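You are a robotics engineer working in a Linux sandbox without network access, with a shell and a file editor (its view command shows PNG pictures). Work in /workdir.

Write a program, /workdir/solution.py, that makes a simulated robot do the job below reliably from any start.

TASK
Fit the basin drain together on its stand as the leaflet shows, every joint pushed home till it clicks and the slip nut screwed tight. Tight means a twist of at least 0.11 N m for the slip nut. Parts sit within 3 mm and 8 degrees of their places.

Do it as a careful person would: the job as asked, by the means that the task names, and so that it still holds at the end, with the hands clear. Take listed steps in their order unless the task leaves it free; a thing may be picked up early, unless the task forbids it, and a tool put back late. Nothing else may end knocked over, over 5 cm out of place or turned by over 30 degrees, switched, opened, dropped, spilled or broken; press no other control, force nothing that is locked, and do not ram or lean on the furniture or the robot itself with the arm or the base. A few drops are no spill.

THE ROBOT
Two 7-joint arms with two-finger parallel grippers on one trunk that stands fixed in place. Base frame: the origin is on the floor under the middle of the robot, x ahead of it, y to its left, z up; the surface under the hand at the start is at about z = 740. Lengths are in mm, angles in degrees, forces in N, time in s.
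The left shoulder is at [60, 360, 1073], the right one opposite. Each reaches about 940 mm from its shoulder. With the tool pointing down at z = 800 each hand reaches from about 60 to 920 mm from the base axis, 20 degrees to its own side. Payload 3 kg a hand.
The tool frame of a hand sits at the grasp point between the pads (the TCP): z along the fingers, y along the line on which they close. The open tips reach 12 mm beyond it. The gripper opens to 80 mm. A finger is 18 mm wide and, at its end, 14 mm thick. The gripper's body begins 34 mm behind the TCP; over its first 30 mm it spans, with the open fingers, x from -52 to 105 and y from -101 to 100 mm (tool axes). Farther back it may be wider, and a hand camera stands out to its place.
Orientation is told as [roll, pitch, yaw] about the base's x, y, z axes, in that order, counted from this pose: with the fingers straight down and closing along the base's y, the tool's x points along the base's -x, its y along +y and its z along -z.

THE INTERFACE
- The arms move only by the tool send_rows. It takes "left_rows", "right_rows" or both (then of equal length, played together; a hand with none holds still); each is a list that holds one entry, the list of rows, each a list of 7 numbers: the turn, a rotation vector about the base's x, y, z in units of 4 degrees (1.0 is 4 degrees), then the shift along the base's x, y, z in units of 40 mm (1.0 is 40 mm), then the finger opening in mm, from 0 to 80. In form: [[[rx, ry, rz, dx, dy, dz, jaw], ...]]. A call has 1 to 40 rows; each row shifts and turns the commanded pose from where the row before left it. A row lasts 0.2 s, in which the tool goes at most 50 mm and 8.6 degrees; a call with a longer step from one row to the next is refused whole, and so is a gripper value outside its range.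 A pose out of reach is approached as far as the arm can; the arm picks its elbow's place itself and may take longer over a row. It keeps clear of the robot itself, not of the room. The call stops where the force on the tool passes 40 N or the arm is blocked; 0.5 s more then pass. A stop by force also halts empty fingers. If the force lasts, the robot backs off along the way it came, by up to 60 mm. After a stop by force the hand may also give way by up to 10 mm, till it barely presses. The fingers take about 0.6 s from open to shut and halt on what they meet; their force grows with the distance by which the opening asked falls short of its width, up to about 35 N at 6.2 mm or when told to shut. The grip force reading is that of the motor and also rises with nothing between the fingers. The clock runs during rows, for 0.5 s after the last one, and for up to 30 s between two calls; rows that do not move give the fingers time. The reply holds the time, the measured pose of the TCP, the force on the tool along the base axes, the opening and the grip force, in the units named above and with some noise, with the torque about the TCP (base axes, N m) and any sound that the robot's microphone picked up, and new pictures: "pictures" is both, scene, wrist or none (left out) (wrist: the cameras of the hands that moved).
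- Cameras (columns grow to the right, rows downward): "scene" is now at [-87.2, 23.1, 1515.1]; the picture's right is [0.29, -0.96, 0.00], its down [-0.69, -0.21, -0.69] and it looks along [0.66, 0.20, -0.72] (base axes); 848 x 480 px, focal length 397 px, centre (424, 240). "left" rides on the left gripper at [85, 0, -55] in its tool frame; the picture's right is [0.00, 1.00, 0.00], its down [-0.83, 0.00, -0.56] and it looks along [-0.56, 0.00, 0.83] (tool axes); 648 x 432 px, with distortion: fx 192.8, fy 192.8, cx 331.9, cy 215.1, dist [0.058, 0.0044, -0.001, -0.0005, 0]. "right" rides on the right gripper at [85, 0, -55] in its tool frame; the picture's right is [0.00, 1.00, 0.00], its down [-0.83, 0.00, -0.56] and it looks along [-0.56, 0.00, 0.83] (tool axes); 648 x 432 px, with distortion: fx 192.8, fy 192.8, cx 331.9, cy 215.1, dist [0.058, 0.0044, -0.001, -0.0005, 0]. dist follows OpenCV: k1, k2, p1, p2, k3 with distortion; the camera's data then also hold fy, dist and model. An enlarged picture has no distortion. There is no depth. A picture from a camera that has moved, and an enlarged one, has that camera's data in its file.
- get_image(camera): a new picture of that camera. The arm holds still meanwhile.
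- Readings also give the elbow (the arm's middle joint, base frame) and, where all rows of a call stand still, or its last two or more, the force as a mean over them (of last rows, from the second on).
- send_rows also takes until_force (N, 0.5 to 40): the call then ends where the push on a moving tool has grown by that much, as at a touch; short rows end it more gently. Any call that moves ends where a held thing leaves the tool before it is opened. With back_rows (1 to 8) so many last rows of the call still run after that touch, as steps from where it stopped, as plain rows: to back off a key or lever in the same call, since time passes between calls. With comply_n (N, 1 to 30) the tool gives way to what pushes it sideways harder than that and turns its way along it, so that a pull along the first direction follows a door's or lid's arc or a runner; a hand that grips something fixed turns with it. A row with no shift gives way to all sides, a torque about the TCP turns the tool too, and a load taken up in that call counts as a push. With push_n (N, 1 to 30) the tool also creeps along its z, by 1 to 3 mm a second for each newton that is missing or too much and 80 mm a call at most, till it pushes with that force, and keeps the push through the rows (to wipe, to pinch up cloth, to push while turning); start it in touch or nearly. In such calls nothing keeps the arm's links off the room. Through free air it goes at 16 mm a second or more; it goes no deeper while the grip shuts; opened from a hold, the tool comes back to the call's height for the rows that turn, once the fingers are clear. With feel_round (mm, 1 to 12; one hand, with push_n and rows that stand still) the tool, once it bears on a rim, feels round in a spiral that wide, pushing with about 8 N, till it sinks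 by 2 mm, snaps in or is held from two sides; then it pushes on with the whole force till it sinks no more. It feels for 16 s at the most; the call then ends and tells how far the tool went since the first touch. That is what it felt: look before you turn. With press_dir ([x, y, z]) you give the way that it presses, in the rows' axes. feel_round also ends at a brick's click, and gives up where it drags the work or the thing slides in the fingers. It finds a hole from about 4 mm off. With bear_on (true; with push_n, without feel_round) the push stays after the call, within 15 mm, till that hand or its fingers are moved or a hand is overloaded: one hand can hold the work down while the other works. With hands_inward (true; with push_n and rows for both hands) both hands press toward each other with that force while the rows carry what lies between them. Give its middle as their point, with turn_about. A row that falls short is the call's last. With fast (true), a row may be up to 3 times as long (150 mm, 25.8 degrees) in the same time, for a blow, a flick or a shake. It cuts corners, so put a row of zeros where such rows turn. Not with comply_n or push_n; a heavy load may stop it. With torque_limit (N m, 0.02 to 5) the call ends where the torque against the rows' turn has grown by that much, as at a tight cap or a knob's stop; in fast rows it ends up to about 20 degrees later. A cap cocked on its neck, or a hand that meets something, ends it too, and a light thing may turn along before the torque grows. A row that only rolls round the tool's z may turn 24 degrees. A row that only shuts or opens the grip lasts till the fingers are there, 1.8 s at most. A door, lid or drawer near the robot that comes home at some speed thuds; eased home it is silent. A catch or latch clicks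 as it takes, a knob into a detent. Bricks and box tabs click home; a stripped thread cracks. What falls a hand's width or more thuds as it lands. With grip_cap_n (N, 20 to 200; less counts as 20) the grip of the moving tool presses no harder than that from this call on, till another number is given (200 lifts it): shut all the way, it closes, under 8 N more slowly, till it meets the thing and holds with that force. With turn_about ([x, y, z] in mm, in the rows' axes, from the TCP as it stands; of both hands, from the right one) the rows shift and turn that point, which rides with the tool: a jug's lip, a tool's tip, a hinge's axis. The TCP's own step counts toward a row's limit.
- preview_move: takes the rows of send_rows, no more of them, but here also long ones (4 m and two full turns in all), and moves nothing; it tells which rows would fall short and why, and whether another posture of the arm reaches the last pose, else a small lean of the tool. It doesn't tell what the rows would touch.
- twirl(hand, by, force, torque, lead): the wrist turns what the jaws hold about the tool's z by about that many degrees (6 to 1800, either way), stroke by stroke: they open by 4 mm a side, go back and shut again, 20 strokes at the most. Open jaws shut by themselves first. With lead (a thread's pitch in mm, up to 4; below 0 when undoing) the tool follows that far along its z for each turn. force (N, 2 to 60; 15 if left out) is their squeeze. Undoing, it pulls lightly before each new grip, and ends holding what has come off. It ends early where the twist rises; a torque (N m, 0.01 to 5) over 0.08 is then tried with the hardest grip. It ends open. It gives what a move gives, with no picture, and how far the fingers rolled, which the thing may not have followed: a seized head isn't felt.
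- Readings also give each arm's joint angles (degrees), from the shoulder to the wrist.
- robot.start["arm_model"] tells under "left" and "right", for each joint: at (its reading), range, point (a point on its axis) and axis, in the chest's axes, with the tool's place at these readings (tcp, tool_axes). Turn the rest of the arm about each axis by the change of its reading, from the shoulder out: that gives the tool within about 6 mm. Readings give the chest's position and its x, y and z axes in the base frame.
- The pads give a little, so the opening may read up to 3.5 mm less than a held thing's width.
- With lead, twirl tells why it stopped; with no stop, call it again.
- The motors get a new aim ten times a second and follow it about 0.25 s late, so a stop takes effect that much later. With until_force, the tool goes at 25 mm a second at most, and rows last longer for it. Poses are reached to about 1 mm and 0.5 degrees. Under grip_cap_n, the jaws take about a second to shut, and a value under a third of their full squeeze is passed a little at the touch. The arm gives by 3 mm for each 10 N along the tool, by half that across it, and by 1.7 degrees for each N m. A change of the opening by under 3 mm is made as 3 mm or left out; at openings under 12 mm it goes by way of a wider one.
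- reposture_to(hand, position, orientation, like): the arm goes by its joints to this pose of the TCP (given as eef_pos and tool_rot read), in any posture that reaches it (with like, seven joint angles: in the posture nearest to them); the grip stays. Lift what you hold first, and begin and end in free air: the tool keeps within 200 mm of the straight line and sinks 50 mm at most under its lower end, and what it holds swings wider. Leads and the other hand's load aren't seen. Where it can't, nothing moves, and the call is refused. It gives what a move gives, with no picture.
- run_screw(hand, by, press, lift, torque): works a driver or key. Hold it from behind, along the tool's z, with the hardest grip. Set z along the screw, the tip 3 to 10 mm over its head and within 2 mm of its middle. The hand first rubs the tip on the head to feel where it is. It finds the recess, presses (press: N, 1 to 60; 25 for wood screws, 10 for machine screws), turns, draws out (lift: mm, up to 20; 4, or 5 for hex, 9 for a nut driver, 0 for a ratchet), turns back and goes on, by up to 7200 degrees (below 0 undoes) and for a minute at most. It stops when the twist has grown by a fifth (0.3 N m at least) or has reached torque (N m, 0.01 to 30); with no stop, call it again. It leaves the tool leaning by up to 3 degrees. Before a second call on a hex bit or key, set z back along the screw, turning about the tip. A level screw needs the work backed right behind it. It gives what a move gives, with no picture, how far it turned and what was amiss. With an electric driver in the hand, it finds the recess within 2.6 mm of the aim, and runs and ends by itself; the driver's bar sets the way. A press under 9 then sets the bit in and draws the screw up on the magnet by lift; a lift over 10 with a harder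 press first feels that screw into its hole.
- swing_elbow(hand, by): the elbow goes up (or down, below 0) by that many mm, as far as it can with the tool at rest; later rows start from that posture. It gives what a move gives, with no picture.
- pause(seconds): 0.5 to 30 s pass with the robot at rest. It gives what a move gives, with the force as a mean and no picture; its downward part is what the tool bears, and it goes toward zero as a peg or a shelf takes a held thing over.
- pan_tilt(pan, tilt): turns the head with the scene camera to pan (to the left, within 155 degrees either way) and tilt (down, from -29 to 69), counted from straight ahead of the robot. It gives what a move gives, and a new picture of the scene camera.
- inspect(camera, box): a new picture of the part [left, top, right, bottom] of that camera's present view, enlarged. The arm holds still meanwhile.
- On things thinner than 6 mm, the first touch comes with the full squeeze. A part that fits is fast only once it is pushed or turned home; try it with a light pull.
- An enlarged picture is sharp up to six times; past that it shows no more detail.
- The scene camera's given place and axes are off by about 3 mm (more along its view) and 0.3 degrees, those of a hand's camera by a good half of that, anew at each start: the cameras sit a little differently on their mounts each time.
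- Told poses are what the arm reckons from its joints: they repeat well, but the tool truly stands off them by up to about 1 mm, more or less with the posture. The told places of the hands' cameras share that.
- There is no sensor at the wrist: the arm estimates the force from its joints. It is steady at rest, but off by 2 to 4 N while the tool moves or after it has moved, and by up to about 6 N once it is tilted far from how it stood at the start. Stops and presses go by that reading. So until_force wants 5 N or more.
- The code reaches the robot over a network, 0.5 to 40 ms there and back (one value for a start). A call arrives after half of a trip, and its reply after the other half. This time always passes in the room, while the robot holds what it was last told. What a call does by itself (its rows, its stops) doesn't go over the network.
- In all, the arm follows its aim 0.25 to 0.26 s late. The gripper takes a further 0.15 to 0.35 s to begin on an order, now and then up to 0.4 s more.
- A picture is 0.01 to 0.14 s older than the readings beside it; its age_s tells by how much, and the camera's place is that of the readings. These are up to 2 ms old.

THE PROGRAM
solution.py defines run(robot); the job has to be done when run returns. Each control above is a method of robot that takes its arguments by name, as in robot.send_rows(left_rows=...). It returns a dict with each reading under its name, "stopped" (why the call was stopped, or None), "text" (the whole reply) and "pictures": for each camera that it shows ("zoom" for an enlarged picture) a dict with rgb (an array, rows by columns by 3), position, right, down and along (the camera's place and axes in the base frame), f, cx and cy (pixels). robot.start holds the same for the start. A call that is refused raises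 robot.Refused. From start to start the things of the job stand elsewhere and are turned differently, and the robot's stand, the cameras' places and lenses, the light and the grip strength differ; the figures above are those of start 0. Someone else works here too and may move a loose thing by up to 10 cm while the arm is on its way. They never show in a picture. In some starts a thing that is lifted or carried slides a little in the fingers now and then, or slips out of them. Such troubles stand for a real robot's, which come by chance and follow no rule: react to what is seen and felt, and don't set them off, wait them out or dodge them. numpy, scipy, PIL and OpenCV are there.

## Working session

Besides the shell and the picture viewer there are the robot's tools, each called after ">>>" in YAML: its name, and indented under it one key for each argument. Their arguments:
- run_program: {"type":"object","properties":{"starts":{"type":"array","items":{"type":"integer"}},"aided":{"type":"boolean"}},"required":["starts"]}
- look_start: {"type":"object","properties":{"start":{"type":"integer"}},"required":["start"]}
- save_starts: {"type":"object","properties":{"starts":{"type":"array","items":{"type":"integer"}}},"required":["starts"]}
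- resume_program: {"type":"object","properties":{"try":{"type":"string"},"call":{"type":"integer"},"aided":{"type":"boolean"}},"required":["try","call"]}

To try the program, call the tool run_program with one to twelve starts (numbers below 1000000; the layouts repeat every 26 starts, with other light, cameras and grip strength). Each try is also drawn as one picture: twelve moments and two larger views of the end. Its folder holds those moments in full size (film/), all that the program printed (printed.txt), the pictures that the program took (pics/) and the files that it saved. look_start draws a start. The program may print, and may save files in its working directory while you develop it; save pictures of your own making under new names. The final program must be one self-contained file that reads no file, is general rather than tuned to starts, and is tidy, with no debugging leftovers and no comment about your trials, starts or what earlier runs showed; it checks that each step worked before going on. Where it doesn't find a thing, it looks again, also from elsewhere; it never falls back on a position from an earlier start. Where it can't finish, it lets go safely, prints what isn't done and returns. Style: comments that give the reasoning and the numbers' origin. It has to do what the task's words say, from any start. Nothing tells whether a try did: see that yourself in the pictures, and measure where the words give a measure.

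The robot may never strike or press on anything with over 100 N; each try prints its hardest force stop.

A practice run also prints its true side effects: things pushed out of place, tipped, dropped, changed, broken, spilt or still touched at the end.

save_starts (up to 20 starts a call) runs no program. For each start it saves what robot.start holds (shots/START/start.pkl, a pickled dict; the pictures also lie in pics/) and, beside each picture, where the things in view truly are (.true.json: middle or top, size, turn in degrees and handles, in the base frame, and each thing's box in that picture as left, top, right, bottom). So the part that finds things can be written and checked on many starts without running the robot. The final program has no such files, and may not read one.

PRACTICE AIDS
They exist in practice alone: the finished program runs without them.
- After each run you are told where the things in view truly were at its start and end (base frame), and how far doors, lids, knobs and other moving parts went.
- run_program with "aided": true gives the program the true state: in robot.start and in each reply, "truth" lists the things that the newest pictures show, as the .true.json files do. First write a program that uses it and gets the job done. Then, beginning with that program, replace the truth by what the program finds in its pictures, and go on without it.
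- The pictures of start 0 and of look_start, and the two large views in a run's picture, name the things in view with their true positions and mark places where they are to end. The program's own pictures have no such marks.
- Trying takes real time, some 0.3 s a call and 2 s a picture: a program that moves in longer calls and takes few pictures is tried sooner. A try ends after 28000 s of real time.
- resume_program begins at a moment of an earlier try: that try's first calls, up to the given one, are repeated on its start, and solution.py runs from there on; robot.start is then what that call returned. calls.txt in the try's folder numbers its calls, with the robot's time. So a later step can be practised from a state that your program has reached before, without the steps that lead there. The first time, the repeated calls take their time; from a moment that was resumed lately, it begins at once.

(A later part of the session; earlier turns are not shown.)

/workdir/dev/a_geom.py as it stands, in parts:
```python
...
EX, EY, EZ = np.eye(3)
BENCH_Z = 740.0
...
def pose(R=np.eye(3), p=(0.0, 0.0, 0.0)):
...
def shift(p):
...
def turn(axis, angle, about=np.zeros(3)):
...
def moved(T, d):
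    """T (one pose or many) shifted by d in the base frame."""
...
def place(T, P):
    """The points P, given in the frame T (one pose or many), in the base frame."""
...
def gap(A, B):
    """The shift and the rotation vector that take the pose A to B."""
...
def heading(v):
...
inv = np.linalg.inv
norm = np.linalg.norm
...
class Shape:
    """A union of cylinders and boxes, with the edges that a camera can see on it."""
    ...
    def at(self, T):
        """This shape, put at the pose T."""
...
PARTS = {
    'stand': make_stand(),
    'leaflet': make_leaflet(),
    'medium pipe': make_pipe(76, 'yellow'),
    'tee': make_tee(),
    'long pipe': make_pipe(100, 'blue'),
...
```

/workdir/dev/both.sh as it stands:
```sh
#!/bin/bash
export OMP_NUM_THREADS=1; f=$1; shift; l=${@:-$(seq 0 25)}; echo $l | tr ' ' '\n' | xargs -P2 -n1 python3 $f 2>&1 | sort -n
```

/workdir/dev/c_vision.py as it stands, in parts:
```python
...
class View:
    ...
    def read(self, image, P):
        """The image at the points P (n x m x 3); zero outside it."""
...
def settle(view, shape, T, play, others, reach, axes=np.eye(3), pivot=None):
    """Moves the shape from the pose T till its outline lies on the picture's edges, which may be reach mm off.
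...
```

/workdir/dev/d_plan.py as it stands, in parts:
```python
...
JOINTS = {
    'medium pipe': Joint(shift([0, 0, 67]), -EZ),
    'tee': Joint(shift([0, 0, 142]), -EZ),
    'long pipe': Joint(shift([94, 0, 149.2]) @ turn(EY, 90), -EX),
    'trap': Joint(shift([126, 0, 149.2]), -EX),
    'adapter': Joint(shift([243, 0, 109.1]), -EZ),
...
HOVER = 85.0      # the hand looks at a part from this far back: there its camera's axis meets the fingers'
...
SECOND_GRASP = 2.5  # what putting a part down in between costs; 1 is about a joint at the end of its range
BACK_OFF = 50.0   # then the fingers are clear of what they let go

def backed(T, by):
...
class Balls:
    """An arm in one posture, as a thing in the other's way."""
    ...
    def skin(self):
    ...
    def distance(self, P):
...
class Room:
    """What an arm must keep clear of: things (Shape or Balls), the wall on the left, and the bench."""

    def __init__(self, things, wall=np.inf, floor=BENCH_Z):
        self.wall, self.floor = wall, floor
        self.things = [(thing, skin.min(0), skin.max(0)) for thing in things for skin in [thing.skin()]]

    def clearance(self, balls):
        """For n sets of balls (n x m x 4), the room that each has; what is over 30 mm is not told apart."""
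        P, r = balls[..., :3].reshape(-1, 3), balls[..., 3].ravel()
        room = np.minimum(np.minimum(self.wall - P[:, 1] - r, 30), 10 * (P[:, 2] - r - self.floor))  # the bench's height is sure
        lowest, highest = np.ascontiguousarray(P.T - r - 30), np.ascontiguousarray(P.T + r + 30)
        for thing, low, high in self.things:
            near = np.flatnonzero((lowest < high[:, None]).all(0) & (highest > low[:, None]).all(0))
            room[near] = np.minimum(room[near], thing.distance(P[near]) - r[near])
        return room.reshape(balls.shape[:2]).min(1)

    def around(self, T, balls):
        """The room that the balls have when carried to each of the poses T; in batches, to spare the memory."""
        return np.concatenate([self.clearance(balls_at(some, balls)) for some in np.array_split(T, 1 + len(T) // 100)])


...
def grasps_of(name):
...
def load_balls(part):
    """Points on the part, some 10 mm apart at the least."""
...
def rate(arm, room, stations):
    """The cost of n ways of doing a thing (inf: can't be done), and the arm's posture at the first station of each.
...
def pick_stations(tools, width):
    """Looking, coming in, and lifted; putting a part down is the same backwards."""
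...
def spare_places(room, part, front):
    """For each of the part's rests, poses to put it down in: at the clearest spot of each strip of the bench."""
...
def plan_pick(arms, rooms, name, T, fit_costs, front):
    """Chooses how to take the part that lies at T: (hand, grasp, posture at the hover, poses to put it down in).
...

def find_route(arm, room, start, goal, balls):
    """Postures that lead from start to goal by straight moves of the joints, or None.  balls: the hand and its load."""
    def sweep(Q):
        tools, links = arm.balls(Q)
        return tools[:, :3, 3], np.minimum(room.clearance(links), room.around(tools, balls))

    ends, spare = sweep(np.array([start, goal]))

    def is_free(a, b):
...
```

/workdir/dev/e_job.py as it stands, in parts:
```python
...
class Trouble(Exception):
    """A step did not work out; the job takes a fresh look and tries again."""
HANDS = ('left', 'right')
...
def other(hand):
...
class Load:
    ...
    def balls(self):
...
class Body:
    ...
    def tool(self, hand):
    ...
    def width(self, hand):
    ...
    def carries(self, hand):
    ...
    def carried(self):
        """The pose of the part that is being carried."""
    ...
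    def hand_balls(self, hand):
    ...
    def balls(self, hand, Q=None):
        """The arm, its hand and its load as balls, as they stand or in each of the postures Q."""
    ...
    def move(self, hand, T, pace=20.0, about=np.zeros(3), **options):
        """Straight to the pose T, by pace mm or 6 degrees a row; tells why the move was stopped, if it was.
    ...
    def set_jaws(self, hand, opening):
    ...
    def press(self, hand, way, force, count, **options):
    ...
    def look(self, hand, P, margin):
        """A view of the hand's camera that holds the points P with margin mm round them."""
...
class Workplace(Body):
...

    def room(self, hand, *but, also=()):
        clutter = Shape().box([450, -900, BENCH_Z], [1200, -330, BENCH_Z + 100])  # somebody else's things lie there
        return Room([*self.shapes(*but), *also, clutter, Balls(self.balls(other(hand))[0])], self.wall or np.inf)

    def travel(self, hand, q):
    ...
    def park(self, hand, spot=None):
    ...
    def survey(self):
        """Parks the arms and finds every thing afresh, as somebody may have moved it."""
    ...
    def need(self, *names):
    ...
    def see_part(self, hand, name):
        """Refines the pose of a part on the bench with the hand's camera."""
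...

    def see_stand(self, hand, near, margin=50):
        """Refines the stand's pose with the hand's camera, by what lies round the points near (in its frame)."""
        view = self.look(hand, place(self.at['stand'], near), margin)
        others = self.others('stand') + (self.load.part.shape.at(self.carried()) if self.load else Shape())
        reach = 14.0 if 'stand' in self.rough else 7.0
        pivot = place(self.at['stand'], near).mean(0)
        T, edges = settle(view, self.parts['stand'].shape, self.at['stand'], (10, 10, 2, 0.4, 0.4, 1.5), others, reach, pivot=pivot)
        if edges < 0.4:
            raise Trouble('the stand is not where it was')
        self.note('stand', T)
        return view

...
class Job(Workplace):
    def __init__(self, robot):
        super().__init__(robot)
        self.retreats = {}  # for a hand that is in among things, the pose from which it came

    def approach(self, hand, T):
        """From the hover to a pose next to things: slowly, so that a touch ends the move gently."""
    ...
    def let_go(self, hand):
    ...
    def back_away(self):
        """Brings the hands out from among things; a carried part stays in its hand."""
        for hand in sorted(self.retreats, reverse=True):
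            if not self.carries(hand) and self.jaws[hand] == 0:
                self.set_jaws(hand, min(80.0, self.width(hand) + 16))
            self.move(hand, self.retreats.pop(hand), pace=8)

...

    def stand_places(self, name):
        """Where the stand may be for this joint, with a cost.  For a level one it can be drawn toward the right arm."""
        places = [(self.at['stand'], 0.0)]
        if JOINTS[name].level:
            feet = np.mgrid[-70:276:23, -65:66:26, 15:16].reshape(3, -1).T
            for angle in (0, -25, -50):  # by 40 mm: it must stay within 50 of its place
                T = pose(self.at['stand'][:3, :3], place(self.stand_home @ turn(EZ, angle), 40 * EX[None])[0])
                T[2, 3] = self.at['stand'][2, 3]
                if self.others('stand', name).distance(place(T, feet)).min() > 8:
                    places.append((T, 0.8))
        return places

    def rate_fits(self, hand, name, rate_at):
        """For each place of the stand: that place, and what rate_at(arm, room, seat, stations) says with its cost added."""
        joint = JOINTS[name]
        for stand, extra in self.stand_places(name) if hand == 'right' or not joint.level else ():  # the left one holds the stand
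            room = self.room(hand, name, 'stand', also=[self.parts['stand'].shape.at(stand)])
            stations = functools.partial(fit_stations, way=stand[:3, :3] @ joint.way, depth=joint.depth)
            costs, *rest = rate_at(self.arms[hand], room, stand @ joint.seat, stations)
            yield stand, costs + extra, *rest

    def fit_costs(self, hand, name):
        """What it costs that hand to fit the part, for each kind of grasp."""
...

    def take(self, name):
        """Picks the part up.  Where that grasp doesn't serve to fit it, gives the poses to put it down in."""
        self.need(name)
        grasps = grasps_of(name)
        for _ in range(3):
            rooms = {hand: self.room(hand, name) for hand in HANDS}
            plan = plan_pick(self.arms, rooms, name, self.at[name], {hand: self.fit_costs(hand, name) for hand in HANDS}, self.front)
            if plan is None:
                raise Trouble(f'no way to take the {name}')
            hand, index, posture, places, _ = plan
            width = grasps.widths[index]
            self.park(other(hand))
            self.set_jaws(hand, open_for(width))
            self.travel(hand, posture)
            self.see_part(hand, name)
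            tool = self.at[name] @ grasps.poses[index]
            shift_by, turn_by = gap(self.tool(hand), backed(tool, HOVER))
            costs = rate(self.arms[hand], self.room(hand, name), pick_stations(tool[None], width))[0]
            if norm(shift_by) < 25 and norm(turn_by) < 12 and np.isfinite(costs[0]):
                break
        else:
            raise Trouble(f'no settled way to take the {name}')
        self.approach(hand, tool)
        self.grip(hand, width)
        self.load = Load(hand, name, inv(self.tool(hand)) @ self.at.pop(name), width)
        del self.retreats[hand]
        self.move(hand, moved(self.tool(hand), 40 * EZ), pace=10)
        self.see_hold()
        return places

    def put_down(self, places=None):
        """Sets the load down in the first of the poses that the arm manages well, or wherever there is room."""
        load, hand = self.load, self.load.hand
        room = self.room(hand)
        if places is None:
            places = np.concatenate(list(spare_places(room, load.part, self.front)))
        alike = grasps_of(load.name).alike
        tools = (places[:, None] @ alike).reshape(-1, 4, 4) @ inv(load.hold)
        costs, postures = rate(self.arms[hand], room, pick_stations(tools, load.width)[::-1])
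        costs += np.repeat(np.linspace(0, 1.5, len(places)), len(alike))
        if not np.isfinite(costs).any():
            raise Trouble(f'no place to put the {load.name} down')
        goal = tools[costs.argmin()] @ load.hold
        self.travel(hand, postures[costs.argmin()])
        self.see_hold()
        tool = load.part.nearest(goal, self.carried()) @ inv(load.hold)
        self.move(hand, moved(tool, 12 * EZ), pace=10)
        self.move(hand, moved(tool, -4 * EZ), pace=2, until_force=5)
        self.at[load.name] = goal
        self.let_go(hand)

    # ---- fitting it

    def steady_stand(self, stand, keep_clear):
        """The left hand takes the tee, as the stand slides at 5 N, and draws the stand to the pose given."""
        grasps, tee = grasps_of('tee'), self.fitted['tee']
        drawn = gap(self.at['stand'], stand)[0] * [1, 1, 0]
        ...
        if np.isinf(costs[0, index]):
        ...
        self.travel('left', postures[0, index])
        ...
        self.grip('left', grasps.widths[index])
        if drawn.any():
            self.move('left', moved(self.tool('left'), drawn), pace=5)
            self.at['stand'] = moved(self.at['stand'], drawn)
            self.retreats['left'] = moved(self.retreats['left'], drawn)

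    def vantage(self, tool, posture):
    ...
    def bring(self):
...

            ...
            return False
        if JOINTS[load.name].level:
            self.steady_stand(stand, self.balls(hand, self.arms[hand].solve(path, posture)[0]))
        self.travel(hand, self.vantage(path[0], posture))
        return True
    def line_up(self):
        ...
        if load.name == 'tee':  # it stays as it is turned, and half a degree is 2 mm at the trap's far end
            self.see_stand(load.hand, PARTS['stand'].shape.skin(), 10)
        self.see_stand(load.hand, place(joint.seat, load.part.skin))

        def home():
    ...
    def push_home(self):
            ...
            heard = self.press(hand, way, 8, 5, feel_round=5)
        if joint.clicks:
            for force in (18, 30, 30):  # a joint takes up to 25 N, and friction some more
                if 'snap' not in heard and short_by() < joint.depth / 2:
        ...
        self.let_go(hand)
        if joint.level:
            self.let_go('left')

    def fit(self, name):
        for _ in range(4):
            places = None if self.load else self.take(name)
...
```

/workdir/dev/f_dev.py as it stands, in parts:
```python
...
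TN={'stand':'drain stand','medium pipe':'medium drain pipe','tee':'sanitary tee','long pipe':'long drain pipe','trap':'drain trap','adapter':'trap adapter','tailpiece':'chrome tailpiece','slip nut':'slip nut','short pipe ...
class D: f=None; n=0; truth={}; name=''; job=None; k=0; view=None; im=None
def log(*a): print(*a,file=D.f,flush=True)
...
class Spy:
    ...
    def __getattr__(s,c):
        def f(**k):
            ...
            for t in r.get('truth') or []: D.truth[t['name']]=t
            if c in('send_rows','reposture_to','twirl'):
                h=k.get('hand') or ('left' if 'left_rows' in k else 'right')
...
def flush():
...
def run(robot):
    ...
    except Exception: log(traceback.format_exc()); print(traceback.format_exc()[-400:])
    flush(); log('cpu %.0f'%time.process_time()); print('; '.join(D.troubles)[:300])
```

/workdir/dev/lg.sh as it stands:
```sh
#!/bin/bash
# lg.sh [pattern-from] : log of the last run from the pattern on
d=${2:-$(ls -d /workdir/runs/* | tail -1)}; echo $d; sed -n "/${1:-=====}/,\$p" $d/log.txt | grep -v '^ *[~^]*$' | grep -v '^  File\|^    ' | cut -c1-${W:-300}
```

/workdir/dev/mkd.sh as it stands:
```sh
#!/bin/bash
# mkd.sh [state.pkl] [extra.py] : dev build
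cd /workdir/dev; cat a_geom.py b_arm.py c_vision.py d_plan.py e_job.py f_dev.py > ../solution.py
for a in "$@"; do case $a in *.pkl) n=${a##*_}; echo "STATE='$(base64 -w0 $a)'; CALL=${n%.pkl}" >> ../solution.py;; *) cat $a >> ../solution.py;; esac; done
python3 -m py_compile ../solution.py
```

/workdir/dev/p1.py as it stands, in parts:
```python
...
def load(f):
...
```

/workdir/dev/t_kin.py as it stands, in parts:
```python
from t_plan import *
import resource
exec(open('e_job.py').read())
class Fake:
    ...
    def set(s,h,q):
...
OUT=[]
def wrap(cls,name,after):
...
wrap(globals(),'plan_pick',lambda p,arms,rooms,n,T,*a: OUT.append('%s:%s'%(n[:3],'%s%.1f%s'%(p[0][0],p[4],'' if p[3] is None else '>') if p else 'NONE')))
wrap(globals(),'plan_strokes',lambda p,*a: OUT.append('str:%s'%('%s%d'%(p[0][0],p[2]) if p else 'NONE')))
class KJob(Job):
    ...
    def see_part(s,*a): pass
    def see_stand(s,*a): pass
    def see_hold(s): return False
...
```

View /workdir/dev/m.png

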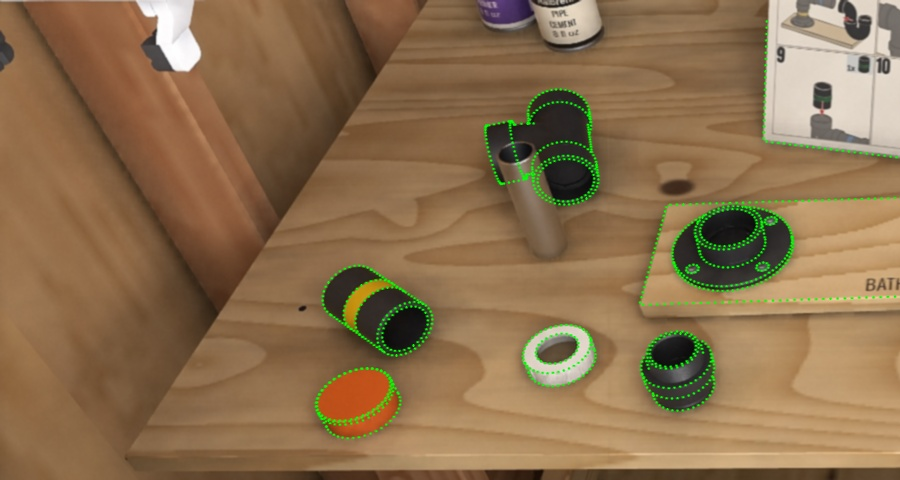

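```bash
cd /workdir/dev; W=260 ./lg.sh ===== ../runs/022_start18 | sed -n '/^  318 /,$p' | grep -v ' repo ' | grep 'torque\|push_n\|until\|nut down\|====\|settle' | cut -c1-250; ls ../runs/022_start4/pics | head -8
```

```text
  320 send r t544 {'torque_limit': 0.4} [723.8  40.4 899.5] [  -0.1   65.6 -127.5] F [-1.8  1.7 -0.8] w52.3  slip [725, 41, 892] y82.0 t0 | stan [726, 183, 764] y-89.0 t0
  324 send r t552 {'torque_limit': 0.4} [727.3  39.  899.8] [   0.8   66.2 -100.3] F [1.5 2.4 1.4] w50.9 ['stopped in row 7 (right hand): the torque grew by the amount asked'] slip [731, 40, 892] y82.0 t0 | stan [730, 182, 764] y-88.0 t0
  328 send r t557 {'torque_limit': 0.4} [730.5  39.8 899.7] [  0.2  66.2 -71.4] F [0.6 1.8 0.5] w51.4 ['stopped in row 3 (right hand): the torque grew by the amount asked'] slip [730, 42, 891] y67.0 t0 | stan [732, 183, 763] y-89.0 t0
  332 send r t562 {'torque_limit': 0.4} [729.9  40.5 899.8] [  0.1  66.3 -72. ] F [ 3.   4.4 -0.8] w51.4 ['stopped in row 3 (right hand): the torque grew by the amount asked'] slip [729, 42, 891] y66.0 t0 | stan [734, 184, 764] y-90.0 t0
settle stand v336 e0.60 moved [ 2.9 -2.5 -0.8] [ 0.  -0.4 -0.6] [732.4 183.2 762.2] err[-1.6 -0.8 -1.8] yaw-90.6
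settle slip nut v336 e0.74 moved [-0.1 -0.5 -5.7] [0. 0. 0.] [728.6  42.3 891. ] err[-0.4  0.3 -0. ] yaw-90.6
settle slip nut v336 e0.74 moved [-0.1 -0.5 -2.5] [0. 0. 0.] [728.6  42.3 890.9] err[-0.4  0.3 -0.1] yaw-90.6
settle slip nut v336 e0.74 moved [-0.2 -0.4  0.7] [0. 0. 0.] [728.6  42.4 890.8] err[-0.4  0.4 -0.2] yaw-90.6
nut down 5.7
===== short pipe call 336 cpu 39
  347 send l t583 {'until_force': 14} [598.1  59.1 765.9] [   0.1   45.  -112.4] F [1.3 1.  0.1] w67.2  shor [605, 75, 764] y157.0 t90 | stan [734, 184, 764] y-90.0 t0
settle short pipe v351 e0.77 moved [-0.3 -0.8  1.9] [ 0.2 -0.1 -0. ] [604.6  75.7 806.2] err[-0.4  0.7 42.2] yaw157.8
settle stand v356 e0.55 moved [2.7 3.4 0.4] [ 0.   0.3 -0.6] [734.1 186.5 762.5] err[ 0.1  2.5 -1.5] yaw-91.2
settle short pipe v358 e0.76 moved [0.2 1.3 0.6] [0.4 0.1 0.1] [733.7 291.  988.2] err[128.7 216.  224.2] yaw164.5
  362 send l t599 {'until_force': 6} [734.2 289.2 977.9] [   0.4  -45.2 -105.9] F [ 1.4  0.5 -0.4] w47.5 ['stopped in row 7 (left hand): FORCE'] shor [734, 286, 963] y74.0 t180 | stan [734, 184, 763] y-90.0 t0
  363 send l t617 {'push_n': 8, 'feel_round': 5} [739.9 286.8 963.9] [   0.8  -45.5 -103.6] F [0.5 1.1 6.7] w47.5 ['the left tool went since the first touch: [5.3, -2.1, -0.1]'] shor [739, 284, 949] y77.0 t179 | stan [741, 182, 763] y-89.0 t0
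  364 send l t619 {'push_n': 18} [740.2 287.2 962.5] [   0.7  -45.6 -103.5] F [ 0.6  1.1 16.5] w47.5 ['heard: snap'] shor [740, 285, 948] y77.0 t180 | stan [741, 182, 763] y-89.0 t0
  365 send l t622 {'push_n': 1} [739.9 287.2 962.6] [   0.8  -45.5 -103.5] F [3.9 1.3 1.8] w47.5  shor [739, 284, 948] y77.0 t180 | stan [741, 182, 764] y-89.0 t0
===== cap call 367 cpu 42
  377 send l t640 {'until_force': 14} [597.7 623.9 757.6] [ -0.1   0.1 120.4] F [ 0.6 -0.3  1.6] w75.6  cap [596, 626, 750] y-115.0 t0 | stan [741, 182, 764] y-89.0 t0
settle cap v380 e0.85 moved [0.9 0.2 1.3] [0.1 0.3 0. ] [597.8 624.2 790.6] err[ 1.8 -1.8 40.6] yaw0.1
settle stand v383 e0.55 moved [ 1.5 -2.5  2.2] [0.1 0.5 1. ] [737.6 184.  764.6] err[-3.4  2.   0.6] yaw-90.2
settle cap v385 e0.87 moved [0.2 0.4 0.1] [ 0.1  0.5 -0. ] [ 736.7  287.2 1010.4] err[ 140.7 -338.8  260.4] yaw-166.4
  389 send l t656 {'until_force': 6} [737.9 286.  980.4] [  0.2  -0.4 -46.1] F [ 1.  -0.6  1.2] w54.0 ['stopped in row 14 (left hand): FORCE'] cap [740, 285, 973] y79.0 t1 | stan [741, 182, 763] y-89.0 t0
  390 send l t659 {'push_n': 18} [738.  285.8 978.8] [  0.3  -0.4 -46.2] F [-5.  -0.4 17.6] w54.0 ['heard: snap'] cap [740, 285, 971] y79.0 t0 | stan [741, 182, 764] y-89.0 t0
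  391 send l t661 {'push_n': 1} [738.  285.7 978.8] [  0.5  -0.2 -46.2] F [ 0.  -1.6  0.7] w54.0  cap [740, 285, 971] y79.0 t0 | stan [741, 182, 763] y-89.0 t0
===== end call 393 cpu 45
000_left.json
000_left.png
000_right.json
000_right.png
000_scene.json
000_scene.png
003_scene.json
003_scene.png
```

```bash
cd /workdir/dev
python3 - <<'E'
s=open('d_plan.py').read()
s=s.replace('''    """What an arm must keep clear of: things (Shape or Balls), the wall on the left, and the bench."""

    def __init__(self, things, wall=np.inf, floor=BENCH_Z):
        self.wall, self.floor = wall, floor
''','''    """What an arm must keep clear of: things (Shape or Balls), the wall on the left, and the bench.

    slack: how much of the room wanted may be given up.
    """

    def __init__(self, things, wall=np.inf, slack=0.0, floor=BENCH_Z):
        self.wall, self.slack, self.floor = wall, slack, floor - slack
''')
s=s.replace('''        room = np.minimum(np.minimum(self.wall - P[:, 1] - r, 30), 10 * (P[:, 2] - r - self.floor))  # the bench's height is sure
''','''        room = np.minimum(self.wall - P[:, 1] - r, 30)
''')
s=s.replace('''        return room.reshape(balls.shape[:2]).min(1)
''','''        room = np.minimum(room + self.slack, 5 * (P[:, 2] - r - self.floor))  # the bench's height is surer than the rest
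        return room.reshape(balls.shape[:2]).min(1)
''')
s=s.replace('''BACK_OFF = 50.0 ''','''SLACK = 2.5       # what a plan may be off when its part has been measured again
BACK_OFF = 50.0 ''')
open('d_plan.py','w').write(s)

s=open('e_job.py').read()
s=s.replace("def room(self, hand, *but, also=()):","def room(self, hand, *but, also=(), slack=0.0):")
s=s.replace("Balls(self.balls(other(hand))[0])], self.wall or np.inf)","Balls(self.balls(other(hand))[0])], self.wall or np.inf, slack)")
s=s.replace("costs = rate(self.arms[hand], self.room(hand, name), pick_stations(tool[None], width))[0]","costs = rate(self.arms[hand], self.room(hand, name, slack=SLACK), pick_stations(tool[None], width))[0]")
s=s.replace('''        room = self.room(hand)
        if places is None:
            places = np.concatenate(list(spare_places(room, load.part, self.front)))
        alike = grasps_of(load.name).alike
        tools = (places[:, None] @ alike).reshape(-1, 4, 4) @ inv(load.hold)
        costs, postures = rate(self.arms[hand], room, pick_stations(tools, load.width)[::-1])
        costs += np.repeat(np.linspace(0, 1.5, len(places)), len(alike))
        if not np.isfinite(costs).any():
            raise Trouble(f'no place to put the {load.name} down')
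''','''        room = self.room(hand, slack=SLACK)
        anywhere = places is None
        if anywhere:
            places = np.concatenate(list(spare_places(room, load.part, self.front)))
        alike = grasps_of(load.name).alike
        tools = (places[:, None] @ alike).reshape(-1, 4, 4) @ inv(load.hold)
        costs, postures = rate(self.arms[hand], room, pick_stations(moved(tools, (8 if anywhere else 2) * EZ), load.width)[::-1])
        costs += np.repeat(np.linspace(0, 1.5, len(places)), len(alike))
        if not np.isfinite(costs).any():
            if anywhere:
                raise Trouble(f'no place to put the {load.name} down')
            return self.put_down()
''')
s=s.replace('''            room = self.room(hand, name, 'stand', also=[self.parts['stand'].shape.at(stand)])''','''            room = self.room(hand, name, 'stand', also=[self.parts['stand'].shape.at(stand)], slack=SLACK if self.load else 0.0)''')
# stand: level start, yaw lock
s=s.replace('''    def see_stand(self, hand, near, margin=50):
        """Refines the stand's pose with the hand's camera, by what lies round the points near (in its frame)."""
        view = self.look(hand, place(self.at['stand'], near), margin)
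        others = self.others('stand') + (self.load.part.shape.at(self.carried()) if self.load else Shape())
        reach = 14.0 if 'stand' in self.rough else 7.0
        pivot = place(self.at['stand'], near).mean(0)
        T, edges = settle(view, self.parts['stand'].shape, self.at['stand'], (10, 10, 2, 0.4, 0.4, 1.5), others, reach, pivot=pivot)
''','''    def see_stand(self, hand, near, margin=50, turned=1.0):
        """Refines the stand's pose with the hand's camera, by what lies round the points near (in its frame).

        turned: by how many degrees its heading may be off.
        """
        T = self.at['stand']
        T = shift([*T[:2, 3], BENCH_Z]) @ turn(EZ, heading(T[:3, 0]))
        view = self.look(hand, place(T, near), margin)
        others = self.others('stand') + (self.load.part.shape.at(self.carried()) if self.load else Shape())
        reach = 14.0 if 'stand' in self.rough else 7.0
        T, edges = settle(view, self.parts['stand'].shape, T, (10, 10, 2, 0.1, 0.1, turned), others, reach, pivot=place(T, near).mean(0))
''')
s=s.replace('''            self.see_stand(load.hand, PARTS['stand'].shape.skin(), 10)
        self.see_stand(load.hand, place(joint.seat, load.part.skin))
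''','''            self.see_stand(load.hand, PARTS['stand'].shape.skin(), 10)
        self.see_stand(load.hand, place(joint.seat, load.part.skin), turned=0.01 if load.name == 'tee' else 1.0)
''')
s=s.replace('''        if joint.clicks:
            for force''','''        for _ in range(5) if load.name == 'tee' else ():
            astray = gap(self.tool(hand), home)[1][2]
            if abs(astray) > 0.2:
                self.move(hand, turn(EZ, astray, self.carried()[:3, 3]) @ self.tool(hand))
        if joint.clicks:
            for force''')
# stand slide and back
a=s.index("    def stand_places(self, name):"); b=s.index("    def rate_fits(")
s=s[:a]+'''    def stand_places(self, name):
        """Where the stand may be for this joint, with a cost.  For a level one it can be drawn toward the right arm, and back."""
        stand = self.at['stand']
        places = [(stand, 0.0)]
        feet = np.mgrid[-70:276:23, -65:66:26, 15:16].reshape(3, -1).T
        for angle in (0, -25, -50) if JOINTS[name].level else ():
            for by in (35, 70):
                T = moved(stand, (stand @ turn(EZ, angle))[:3, 0] * by)
                if self.others('stand', name).distance(place(T, feet)).min() < 8:
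                    break
                places.append((T, 0.5 + by / 100))
        return places

'''+s[b:]
s=s.replace('''        if drawn.any():
            self.move('left', moved(self.tool('left'), drawn), pace=5)
            self.at['stand'] = moved(self.at['stand'], drawn)
            self.retreats['left'] = moved(self.retreats['left'], drawn)
''','''        self.draw_stand(drawn)

    def draw_stand(self, by):
        """Slides the stand, which the left hand holds."""
        if norm(by) > 20:
            was = self.tool('left')
            self.move('left', moved(was, by * [1, 1, 0]), pace=5, until_force=20)
            by = gap(was, self.tool('left'))[0] * [1, 1, 0]
            self.at['stand'], self.retreats['left'] = moved(self.at['stand'], by), moved(self.retreats['left'], by)
''')
s=s.replace('''        if joint.level:
            self.let_go('left')
''','''        if joint.level:
            self.park(hand)
            self.draw_stand(gap(self.at['stand'], self.stand_home)[0])
            self.let_go('left')
''')
s=s.replace('''        if JOINTS[load.name].level:
            self.steady_stand(''','''        if JOINTS[load.name].level:
            self.park(hand)
            self.steady_stand(''')
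open('e_job.py','w').write(s)
E
time ./both.sh t_kin.py 1 14 7 11 16 20 23 10
```

```text
                                    ~~~~~^^^
                                    ~~~~~^^^
                                    ~~~~~^^^
                                    ~~~~~^^^
                                    ~~~~~^^^
                                    ~~~~~^^^
                                    ~~~~~^^^
                                    ~~~~~^^^
    for s in map(int,sys.argv[1:]): trial(s)
    for s in map(int,sys.argv[1:]): trial(s)
    for s in map(int,sys.argv[1:]): trial(s)
    for s in map(int,sys.argv[1:]): trial(s)
    for s in map(int,sys.argv[1:]): trial(s)
    for s in map(int,sys.argv[1:]): trial(s)
    for s in map(int,sys.argv[1:]): trial(s)
    for s in map(int,sys.argv[1:]): trial(s)
    tr=j.persist(j.tighten if n=='tighten' else functools.partial(j.fit,n),tries=1)
    tr=j.persist(j.tighten if n=='tighten' else functools.partial(j.fit,n),tries=1)
    tr=j.persist(j.tighten if n=='tighten' else functools.partial(j.fit,n),tries=1)
    tr=j.persist(j.tighten if n=='tighten' else functools.partial(j.fit,n),tries=1)
    tr=j.persist(j.tighten if n=='tighten' else functools.partial(j.fit,n),tries=1)
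    tr=j.persist(j.tighten if n=='tighten' else functools.partial(j.fit,n),tries=1)
    tr=j.persist(j.tighten if n=='tighten' else functools.partial(j.fit,n),tries=1)
    tr=j.persist(j.tighten if n=='tighten' else functools.partial(j.fit,n),tries=1)
  File "/workdir/dev/t_kin.py", line 46, in trial
  File "/workdir/dev/t_kin.py", line 46, in trial
  File "/workdir/dev/t_kin.py", line 46, in trial
  File "/workdir/dev/t_kin.py", line 46, in trial
  File "/workdir/dev/t_kin.py", line 46, in trial
  File "/workdir/dev/t_kin.py", line 46, in trial
  File "/workdir/dev/t_kin.py", line 46, in trial
  File "/workdir/dev/t_kin.py", line 46, in trial
  File "/workdir/dev/t_kin.py", line 52, in <module>
  File "/workdir/dev/t_kin.py", line 52, in <module>
  File "/workdir/dev/t_kin.py", line 52, in <module>
  File "/workdir/dev/t_kin.py", line 52, in <module>
  File "/workdir/dev/t_kin.py", line 52, in <module>
  File "/workdir/dev/t_kin.py", line 52, in <module>
  File "/workdir/dev/t_kin.py", line 52, in <module>
  File "/workdir/dev/t_kin.py", line 52, in <module>
  File "<string>", line 497, in line_up
  File "<string>", line 497, in line_up
  File "<string>", line 497, in line_up
  File "<string>", line 497, in line_up
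  File "<string>", line 497, in line_up
  File "<string>", line 497, in line_up
  File "<string>", line 497, in line_up
  File "<string>", line 497, in line_up
  File "<string>", line 510, in push_home
  File "<string>", line 510, in push_home
  File "<string>", line 510, in push_home
  File "<string>", line 510, in push_home
  File "<string>", line 510, in push_home
  File "<string>", line 510, in push_home
  File "<string>", line 510, in push_home
  File "<string>", line 510, in push_home
  File "<string>", line 548, in fit
  File "<string>", line 548, in fit
  File "<string>", line 548, in fit
  File "<string>", line 548, in fit
  File "<string>", line 548, in fit
  File "<string>", line 548, in fit
  File "<string>", line 548, in fit
  File "<string>", line 548, in fit
  File "<string>", line 605, in persist
  File "<string>", line 605, in persist
  File "<string>", line 605, in persist
  File "<string>", line 605, in persist
  File "<string>", line 605, in persist
  File "<string>", line 605, in persist
  File "<string>", line 605, in persist
  File "<string>", line 605, in persist
Traceback (most recent call last):
Traceback (most recent call last):
Traceback (most recent call last):
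Traceback (most recent call last):
Traceback (most recent call last):
Traceback (most recent call last):
Traceback (most recent call last):
Traceback (most recent call last):
TypeError: KJob.see_stand() got an unexpected keyword argument 'turned'
TypeError: KJob.see_stand() got an unexpected keyword argument 'turned'
TypeError: KJob.see_stand() got an unexpected keyword argument 'turned'
TypeError: KJob.see_stand() got an unexpected keyword argument 'turned'
TypeError: KJob.see_stand() got an unexpected keyword argument 'turned'
TypeError: KJob.see_stand() got an unexpected keyword argument 'turned'
TypeError: KJob.see_stand() got an unexpected keyword argument 'turned'
TypeError: KJob.see_stand() got an unexpected keyword argument 'turned'
real	0m10.541s
user	0m15.786s
sys	0m0.737s
```

```bash
cd /workdir/dev; sed -i 's/def see_stand(s,\*a): pass/def see_stand(s,*a,**k): pass/' t_kin.py; sed -i 's/| sort -n/| grep -v "^ \\|^Traceback" | sort -n | cut -c1-260/' both.sh; sed -i "s/^wrap(globals(),'plan_strokes'/wrap(Job,'draw_stand',lambda r,j,by: norm(by)>20 and OUT.append('d%.0f'%norm(by)))\nwrap(globals(),'plan_strokes'/" t_kin.py; time ./both.sh t_kin.py 1 14 7 11 16 20 23 10
```

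```text
<string>:70: UserWarning: Gimbal lock detected. Setting third angle to zero since it is not possible to uniquely determine all angles.
<string>:70: UserWarning: Gimbal lock detected. Setting third angle to zero since it is not possible to uniquely determine all angles.
<string>:70: UserWarning: Gimbal lock detected. Setting third angle to zero since it is not possible to uniquely determine all angles.
1 med:l2.3 tee:l3.1> tee:l0.0 lon:r1.3 d35 d35 tra:l4.7> tra:NONE <<no way to take the trap>> ada:l0.4 tai:l0.0 sli:l0.2 str:l60 sho:l0.7 cap:l0.9 slid0 216 calls 37s 114MB
7 med:l0.6 tee:l4.1> tee:l0.0 lon:r0.1 tra:r2.5 d35 d35 ada:l0.4 tai:l0.1 sli:l0.2 str:r60 sho:l0.7 cap:l0.7 slid0 234 calls 30s 150MB
10 med:l0.7 tee:l3.1> tee:l0.0 lon:r0.6 tra:NONE <<no way to take the trap>> ada:l0.4 tai:l0.0 sli:l0.5 str:l60 sho:l0.6 cap:l1.0 slid0 198 calls 34s 115MB
11 med:l0.0 tee:l3.5> tee:l0.1 lon:r1.1 tra:r4.5> tra:r1.9 ada:l0.5 tai:l0.0 sli:l1.0 str:l60 sho:l0.7 cap:l0.9 slid0 242 calls 38s 147MB
14 med:l0.7 tee:l3.5> tee:l0.0 lon:r1.3 tra:r4.9> tra:r2.1 ada:l0.4 tai:l0.0 sli:l0.2 str:l60 sho:l0.8 cap:l0.8 slid0 248 calls 33s 149MB
16 med:l0.7 tee:l3.0> tee:l0.0 lon:r1.1 d35 d35 tra:r3.3 d70 d70 ada:l0.8 tai:l0.2 sli:l1.0 str:r60 sho:l0.7 cap:l0.7 slid0 230 calls 31s 135MB
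20 med:l1.0 tee:l0.0 lon:r0.3 tra:r2.6 d35 d35 ada:l0.4 tai:l0.1 sli:l0.2 str:l60 sho:l0.7 cap:l0.9 slid0 218 calls 37s 149MB
23 med:l2.8 tee:l0.0 lon:r0.2 tra:r3.2 d35 d35 ada:l0.6 tai:l0.0 sli:l0.5 str:r60 sho:l0.7 cap:l0.7 slid0 220 calls 34s 134MB
real	2m29.822s
user	3m55.121s
sys	0m2.064s
```

```bash
cd /workdir/dev; python3 - <<'E'
s=open('d_plan.py').read()
s=s.replace('''def find_route(''','''def plan_drag(arms, rooms, T, front):
    """Chooses how to draw the trap at T nearer: (hand, the tool's pose in the trap's frame, the pull, posture at the hover).

    The shut fingers, 29 mm across, rest between the legs of its U, 17 mm above their axes.
    """
    trap, side = PARTS['trap'], np.sign(T[2, 1])
    holds = np.array([shift([84, 17 * side, -60]) @ pose(np.column_stack([-end * EZ * side, end * EX, -side * EY])) @ turn(EY, lean)
                      @ shift(-13 * EZ) for end in (-1, 1) for lean in (-30, -15, 0, 15, 30)])
    plans = [(np.inf,)]
    for pull in (turn(EZ, angle)[:3, 0] * -by for angle in (-60, -30, 0, 30, 60) for by in (40, 70)):
        swept = np.array([moved(T, share * pull + 8 * EZ) for share in (0.5, 1.0)])
        for hand, arm in arms.items():
            if rooms[hand].around(swept, load_balls(trap)).min() > 8 and place(swept[1], trap.middle[None])[0, 0] > front + 50:
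                path = [backed(T @ holds, HOVER), T @ holds, moved(T @ holds, pull)]
                costs, postures = rate(arm, rooms[hand], [(tools, hand_balls(0)) for tools in path])
                plans.append((costs.min() + pull[0] / 30, hand, holds[costs.argmin()], pull, postures[costs.argmin()]))
    cost, *plan = min(plans, key=lambda plan: plan[0])
    return None if np.isinf(cost) else plan


def find_route(''')
open('d_plan.py','w').write(s)

s=open('e_job.py').read()
a=s.index("    def take(self, name):"); b=s.index("            hand, index, posture, places, _ = plan")
s=s[:a]+'''    def plan(self, name, to_fit=True):
        costs = {hand: self.fit_costs(hand, name) if to_fit else np.zeros(grasps_of(name).kinds.max() + 1) for hand in HANDS}
        return plan_pick(self.arms, {hand: self.room(hand, name) for hand in HANDS}, name, self.at[name], costs, self.front)

    def make_way(self, name):
        """Where no grasp serves: clears away the nearest loose part if those are to blame, else draws the trap nearer."""
        loose = {part: self.at.pop(part) for part in list(self.at) if part in JOINTS and part != name}
        blocked = self.plan(name) is not None
        self.at.update(loose)
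        if blocked:
            ends = place(np.array([self.at[name], self.at['stand'] @ JOINTS[name].seat]), PARTS[name].middle[None])[:, 0]
            for part in sorted(loose, key=lambda part: PARTS[part].shape.at(loose[part]).distance(ends).min()):
                if part not in self.cleared and self.plan(part, to_fit=False):
                    self.cleared.add(part)
                    self.take(part, to_fit=False)
                    return self.put_down()
        plan = name == 'trap' and plan_drag(self.arms, {hand: self.room(hand, name) for hand in HANDS}, self.at[name], self.front)
        if not plan:
            raise Trouble(f'no way to take the {name}')
        hand, hold, pull, posture = plan
        self.set_jaws(hand, 0)
        self.travel(hand, posture)
        self.see_part(hand, name)
        self.move(hand, backed(self.at[name] @ hold, 25))
        self.retreats[hand] = moved(self.tool(hand), 30 * EZ)
        self.move(hand, moved(self.at[name] @ hold, -8 * EZ), pace=2, until_force=5)
        self.press(hand, -EZ, 5, 20, shift_by=pull)
        self.retreats[hand] = moved(self.tool(hand), 60 * EZ)
        self.at[name] = moved(self.at[name], pull)
        self.back_away()
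        self.survey()

    def take(self, name, to_fit=True):
        """Picks the part up.  Where that grasp doesn't serve to fit it, gives the poses to put it down in."""
        grasps = grasps_of(name)
        for _ in range(5):
            self.need(name)
            plan = self.plan(name, to_fit)
            if plan is None:
                self.make_way(name)
                continue
'''+s[b:]
s=s.replace('''        self.at[load.name] = goal
        self.let_go(hand)
''','''        self.at[load.name] = goal
        self.let_go(hand)
        self.park(hand)
''')
s=s.replace('''the pose from which it came
''','''the pose from which it came
        self.cleared = set()  # the parts that have been moved out of the way
''')
s=s.replace("if not self.carries(hand) and self.jaws[hand] == 0:","if not self.carries(hand) and self.jaws[hand] == 0 and self.width(hand) > 10:")
open('e_job.py','w').write(s)
s=open('t_kin.py').read()
s=s.replace("wrap(globals(),'plan_strokes'","wrap(globals(),'plan_drag',lambda p,*a: OUT.append('drag:%s'%((p[0],p[2].round().tolist()) if p else 'NONE',)))\nwrap(globals(),'plan_strokes'")
s=s.replace("import resource","import resource,warnings; warnings.simplefilter('ignore')")
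open('t_kin.py','w').write(s)
E
python3 - <<'E'
import numpy as np
EX,EY,EZ=np.eye(3)
for side in(1,-1):
  for end in (1,-1): print(np.linalg.det(np.column_stack([-end * EZ * side, end * EX, -side * EY])))
E
time ./both.sh t_kin.py 1 10
```

```text
1.0
1.0
1.0
1.0
1 med:l2.3 tee:l3.1> tee:l0.0 lon:r1.3 d35 d35 tra:l4.7> tra:r2.2 d35 d35 ada:l0.4 tai:l0.0 sli:l0.2 str:l60 sho:l0.7 cap:l0.9 slid0 249 calls 35s 143MB
10 med:l0.7 tee:l3.1> tee:l0.0 lon:r0.6 tra:NONE tra:NONE drag:('right', [-70.0, -0.0, -0.0]) tra:r1.8 ada:l0.4 tai:l0.0 sli:l0.5 str:l60 sho:l0.6 cap:l1.0 slid0 243 calls 38s 148MB
real	0m38.110s
user	1m8.369s
sys	0m0.464s
```

```bash
cd /workdir/dev; python3 - <<'E'
s=open('f_dev.py').read()
s=s.replace("            if c in('send_rows'","            if c=='inspect': D.truths[D.n]=dict(D.truth)\n            if c in('send_rows'")
s=s.replace("class D: f=None;","class D: truths={}; f=None;")
s=s.replace("    flush(); log('cpu","    pickle.dump(D.truths,open('truths.pkl','wb')); flush(); log('cpu")
s=s.replace("print('; '.join(D.troubles)[:300])","print('; '.join(D.troubles)[:200])")
open('f_dev.py','w').write(s)
E
./mkd.sh
```

```text
(no output)
```

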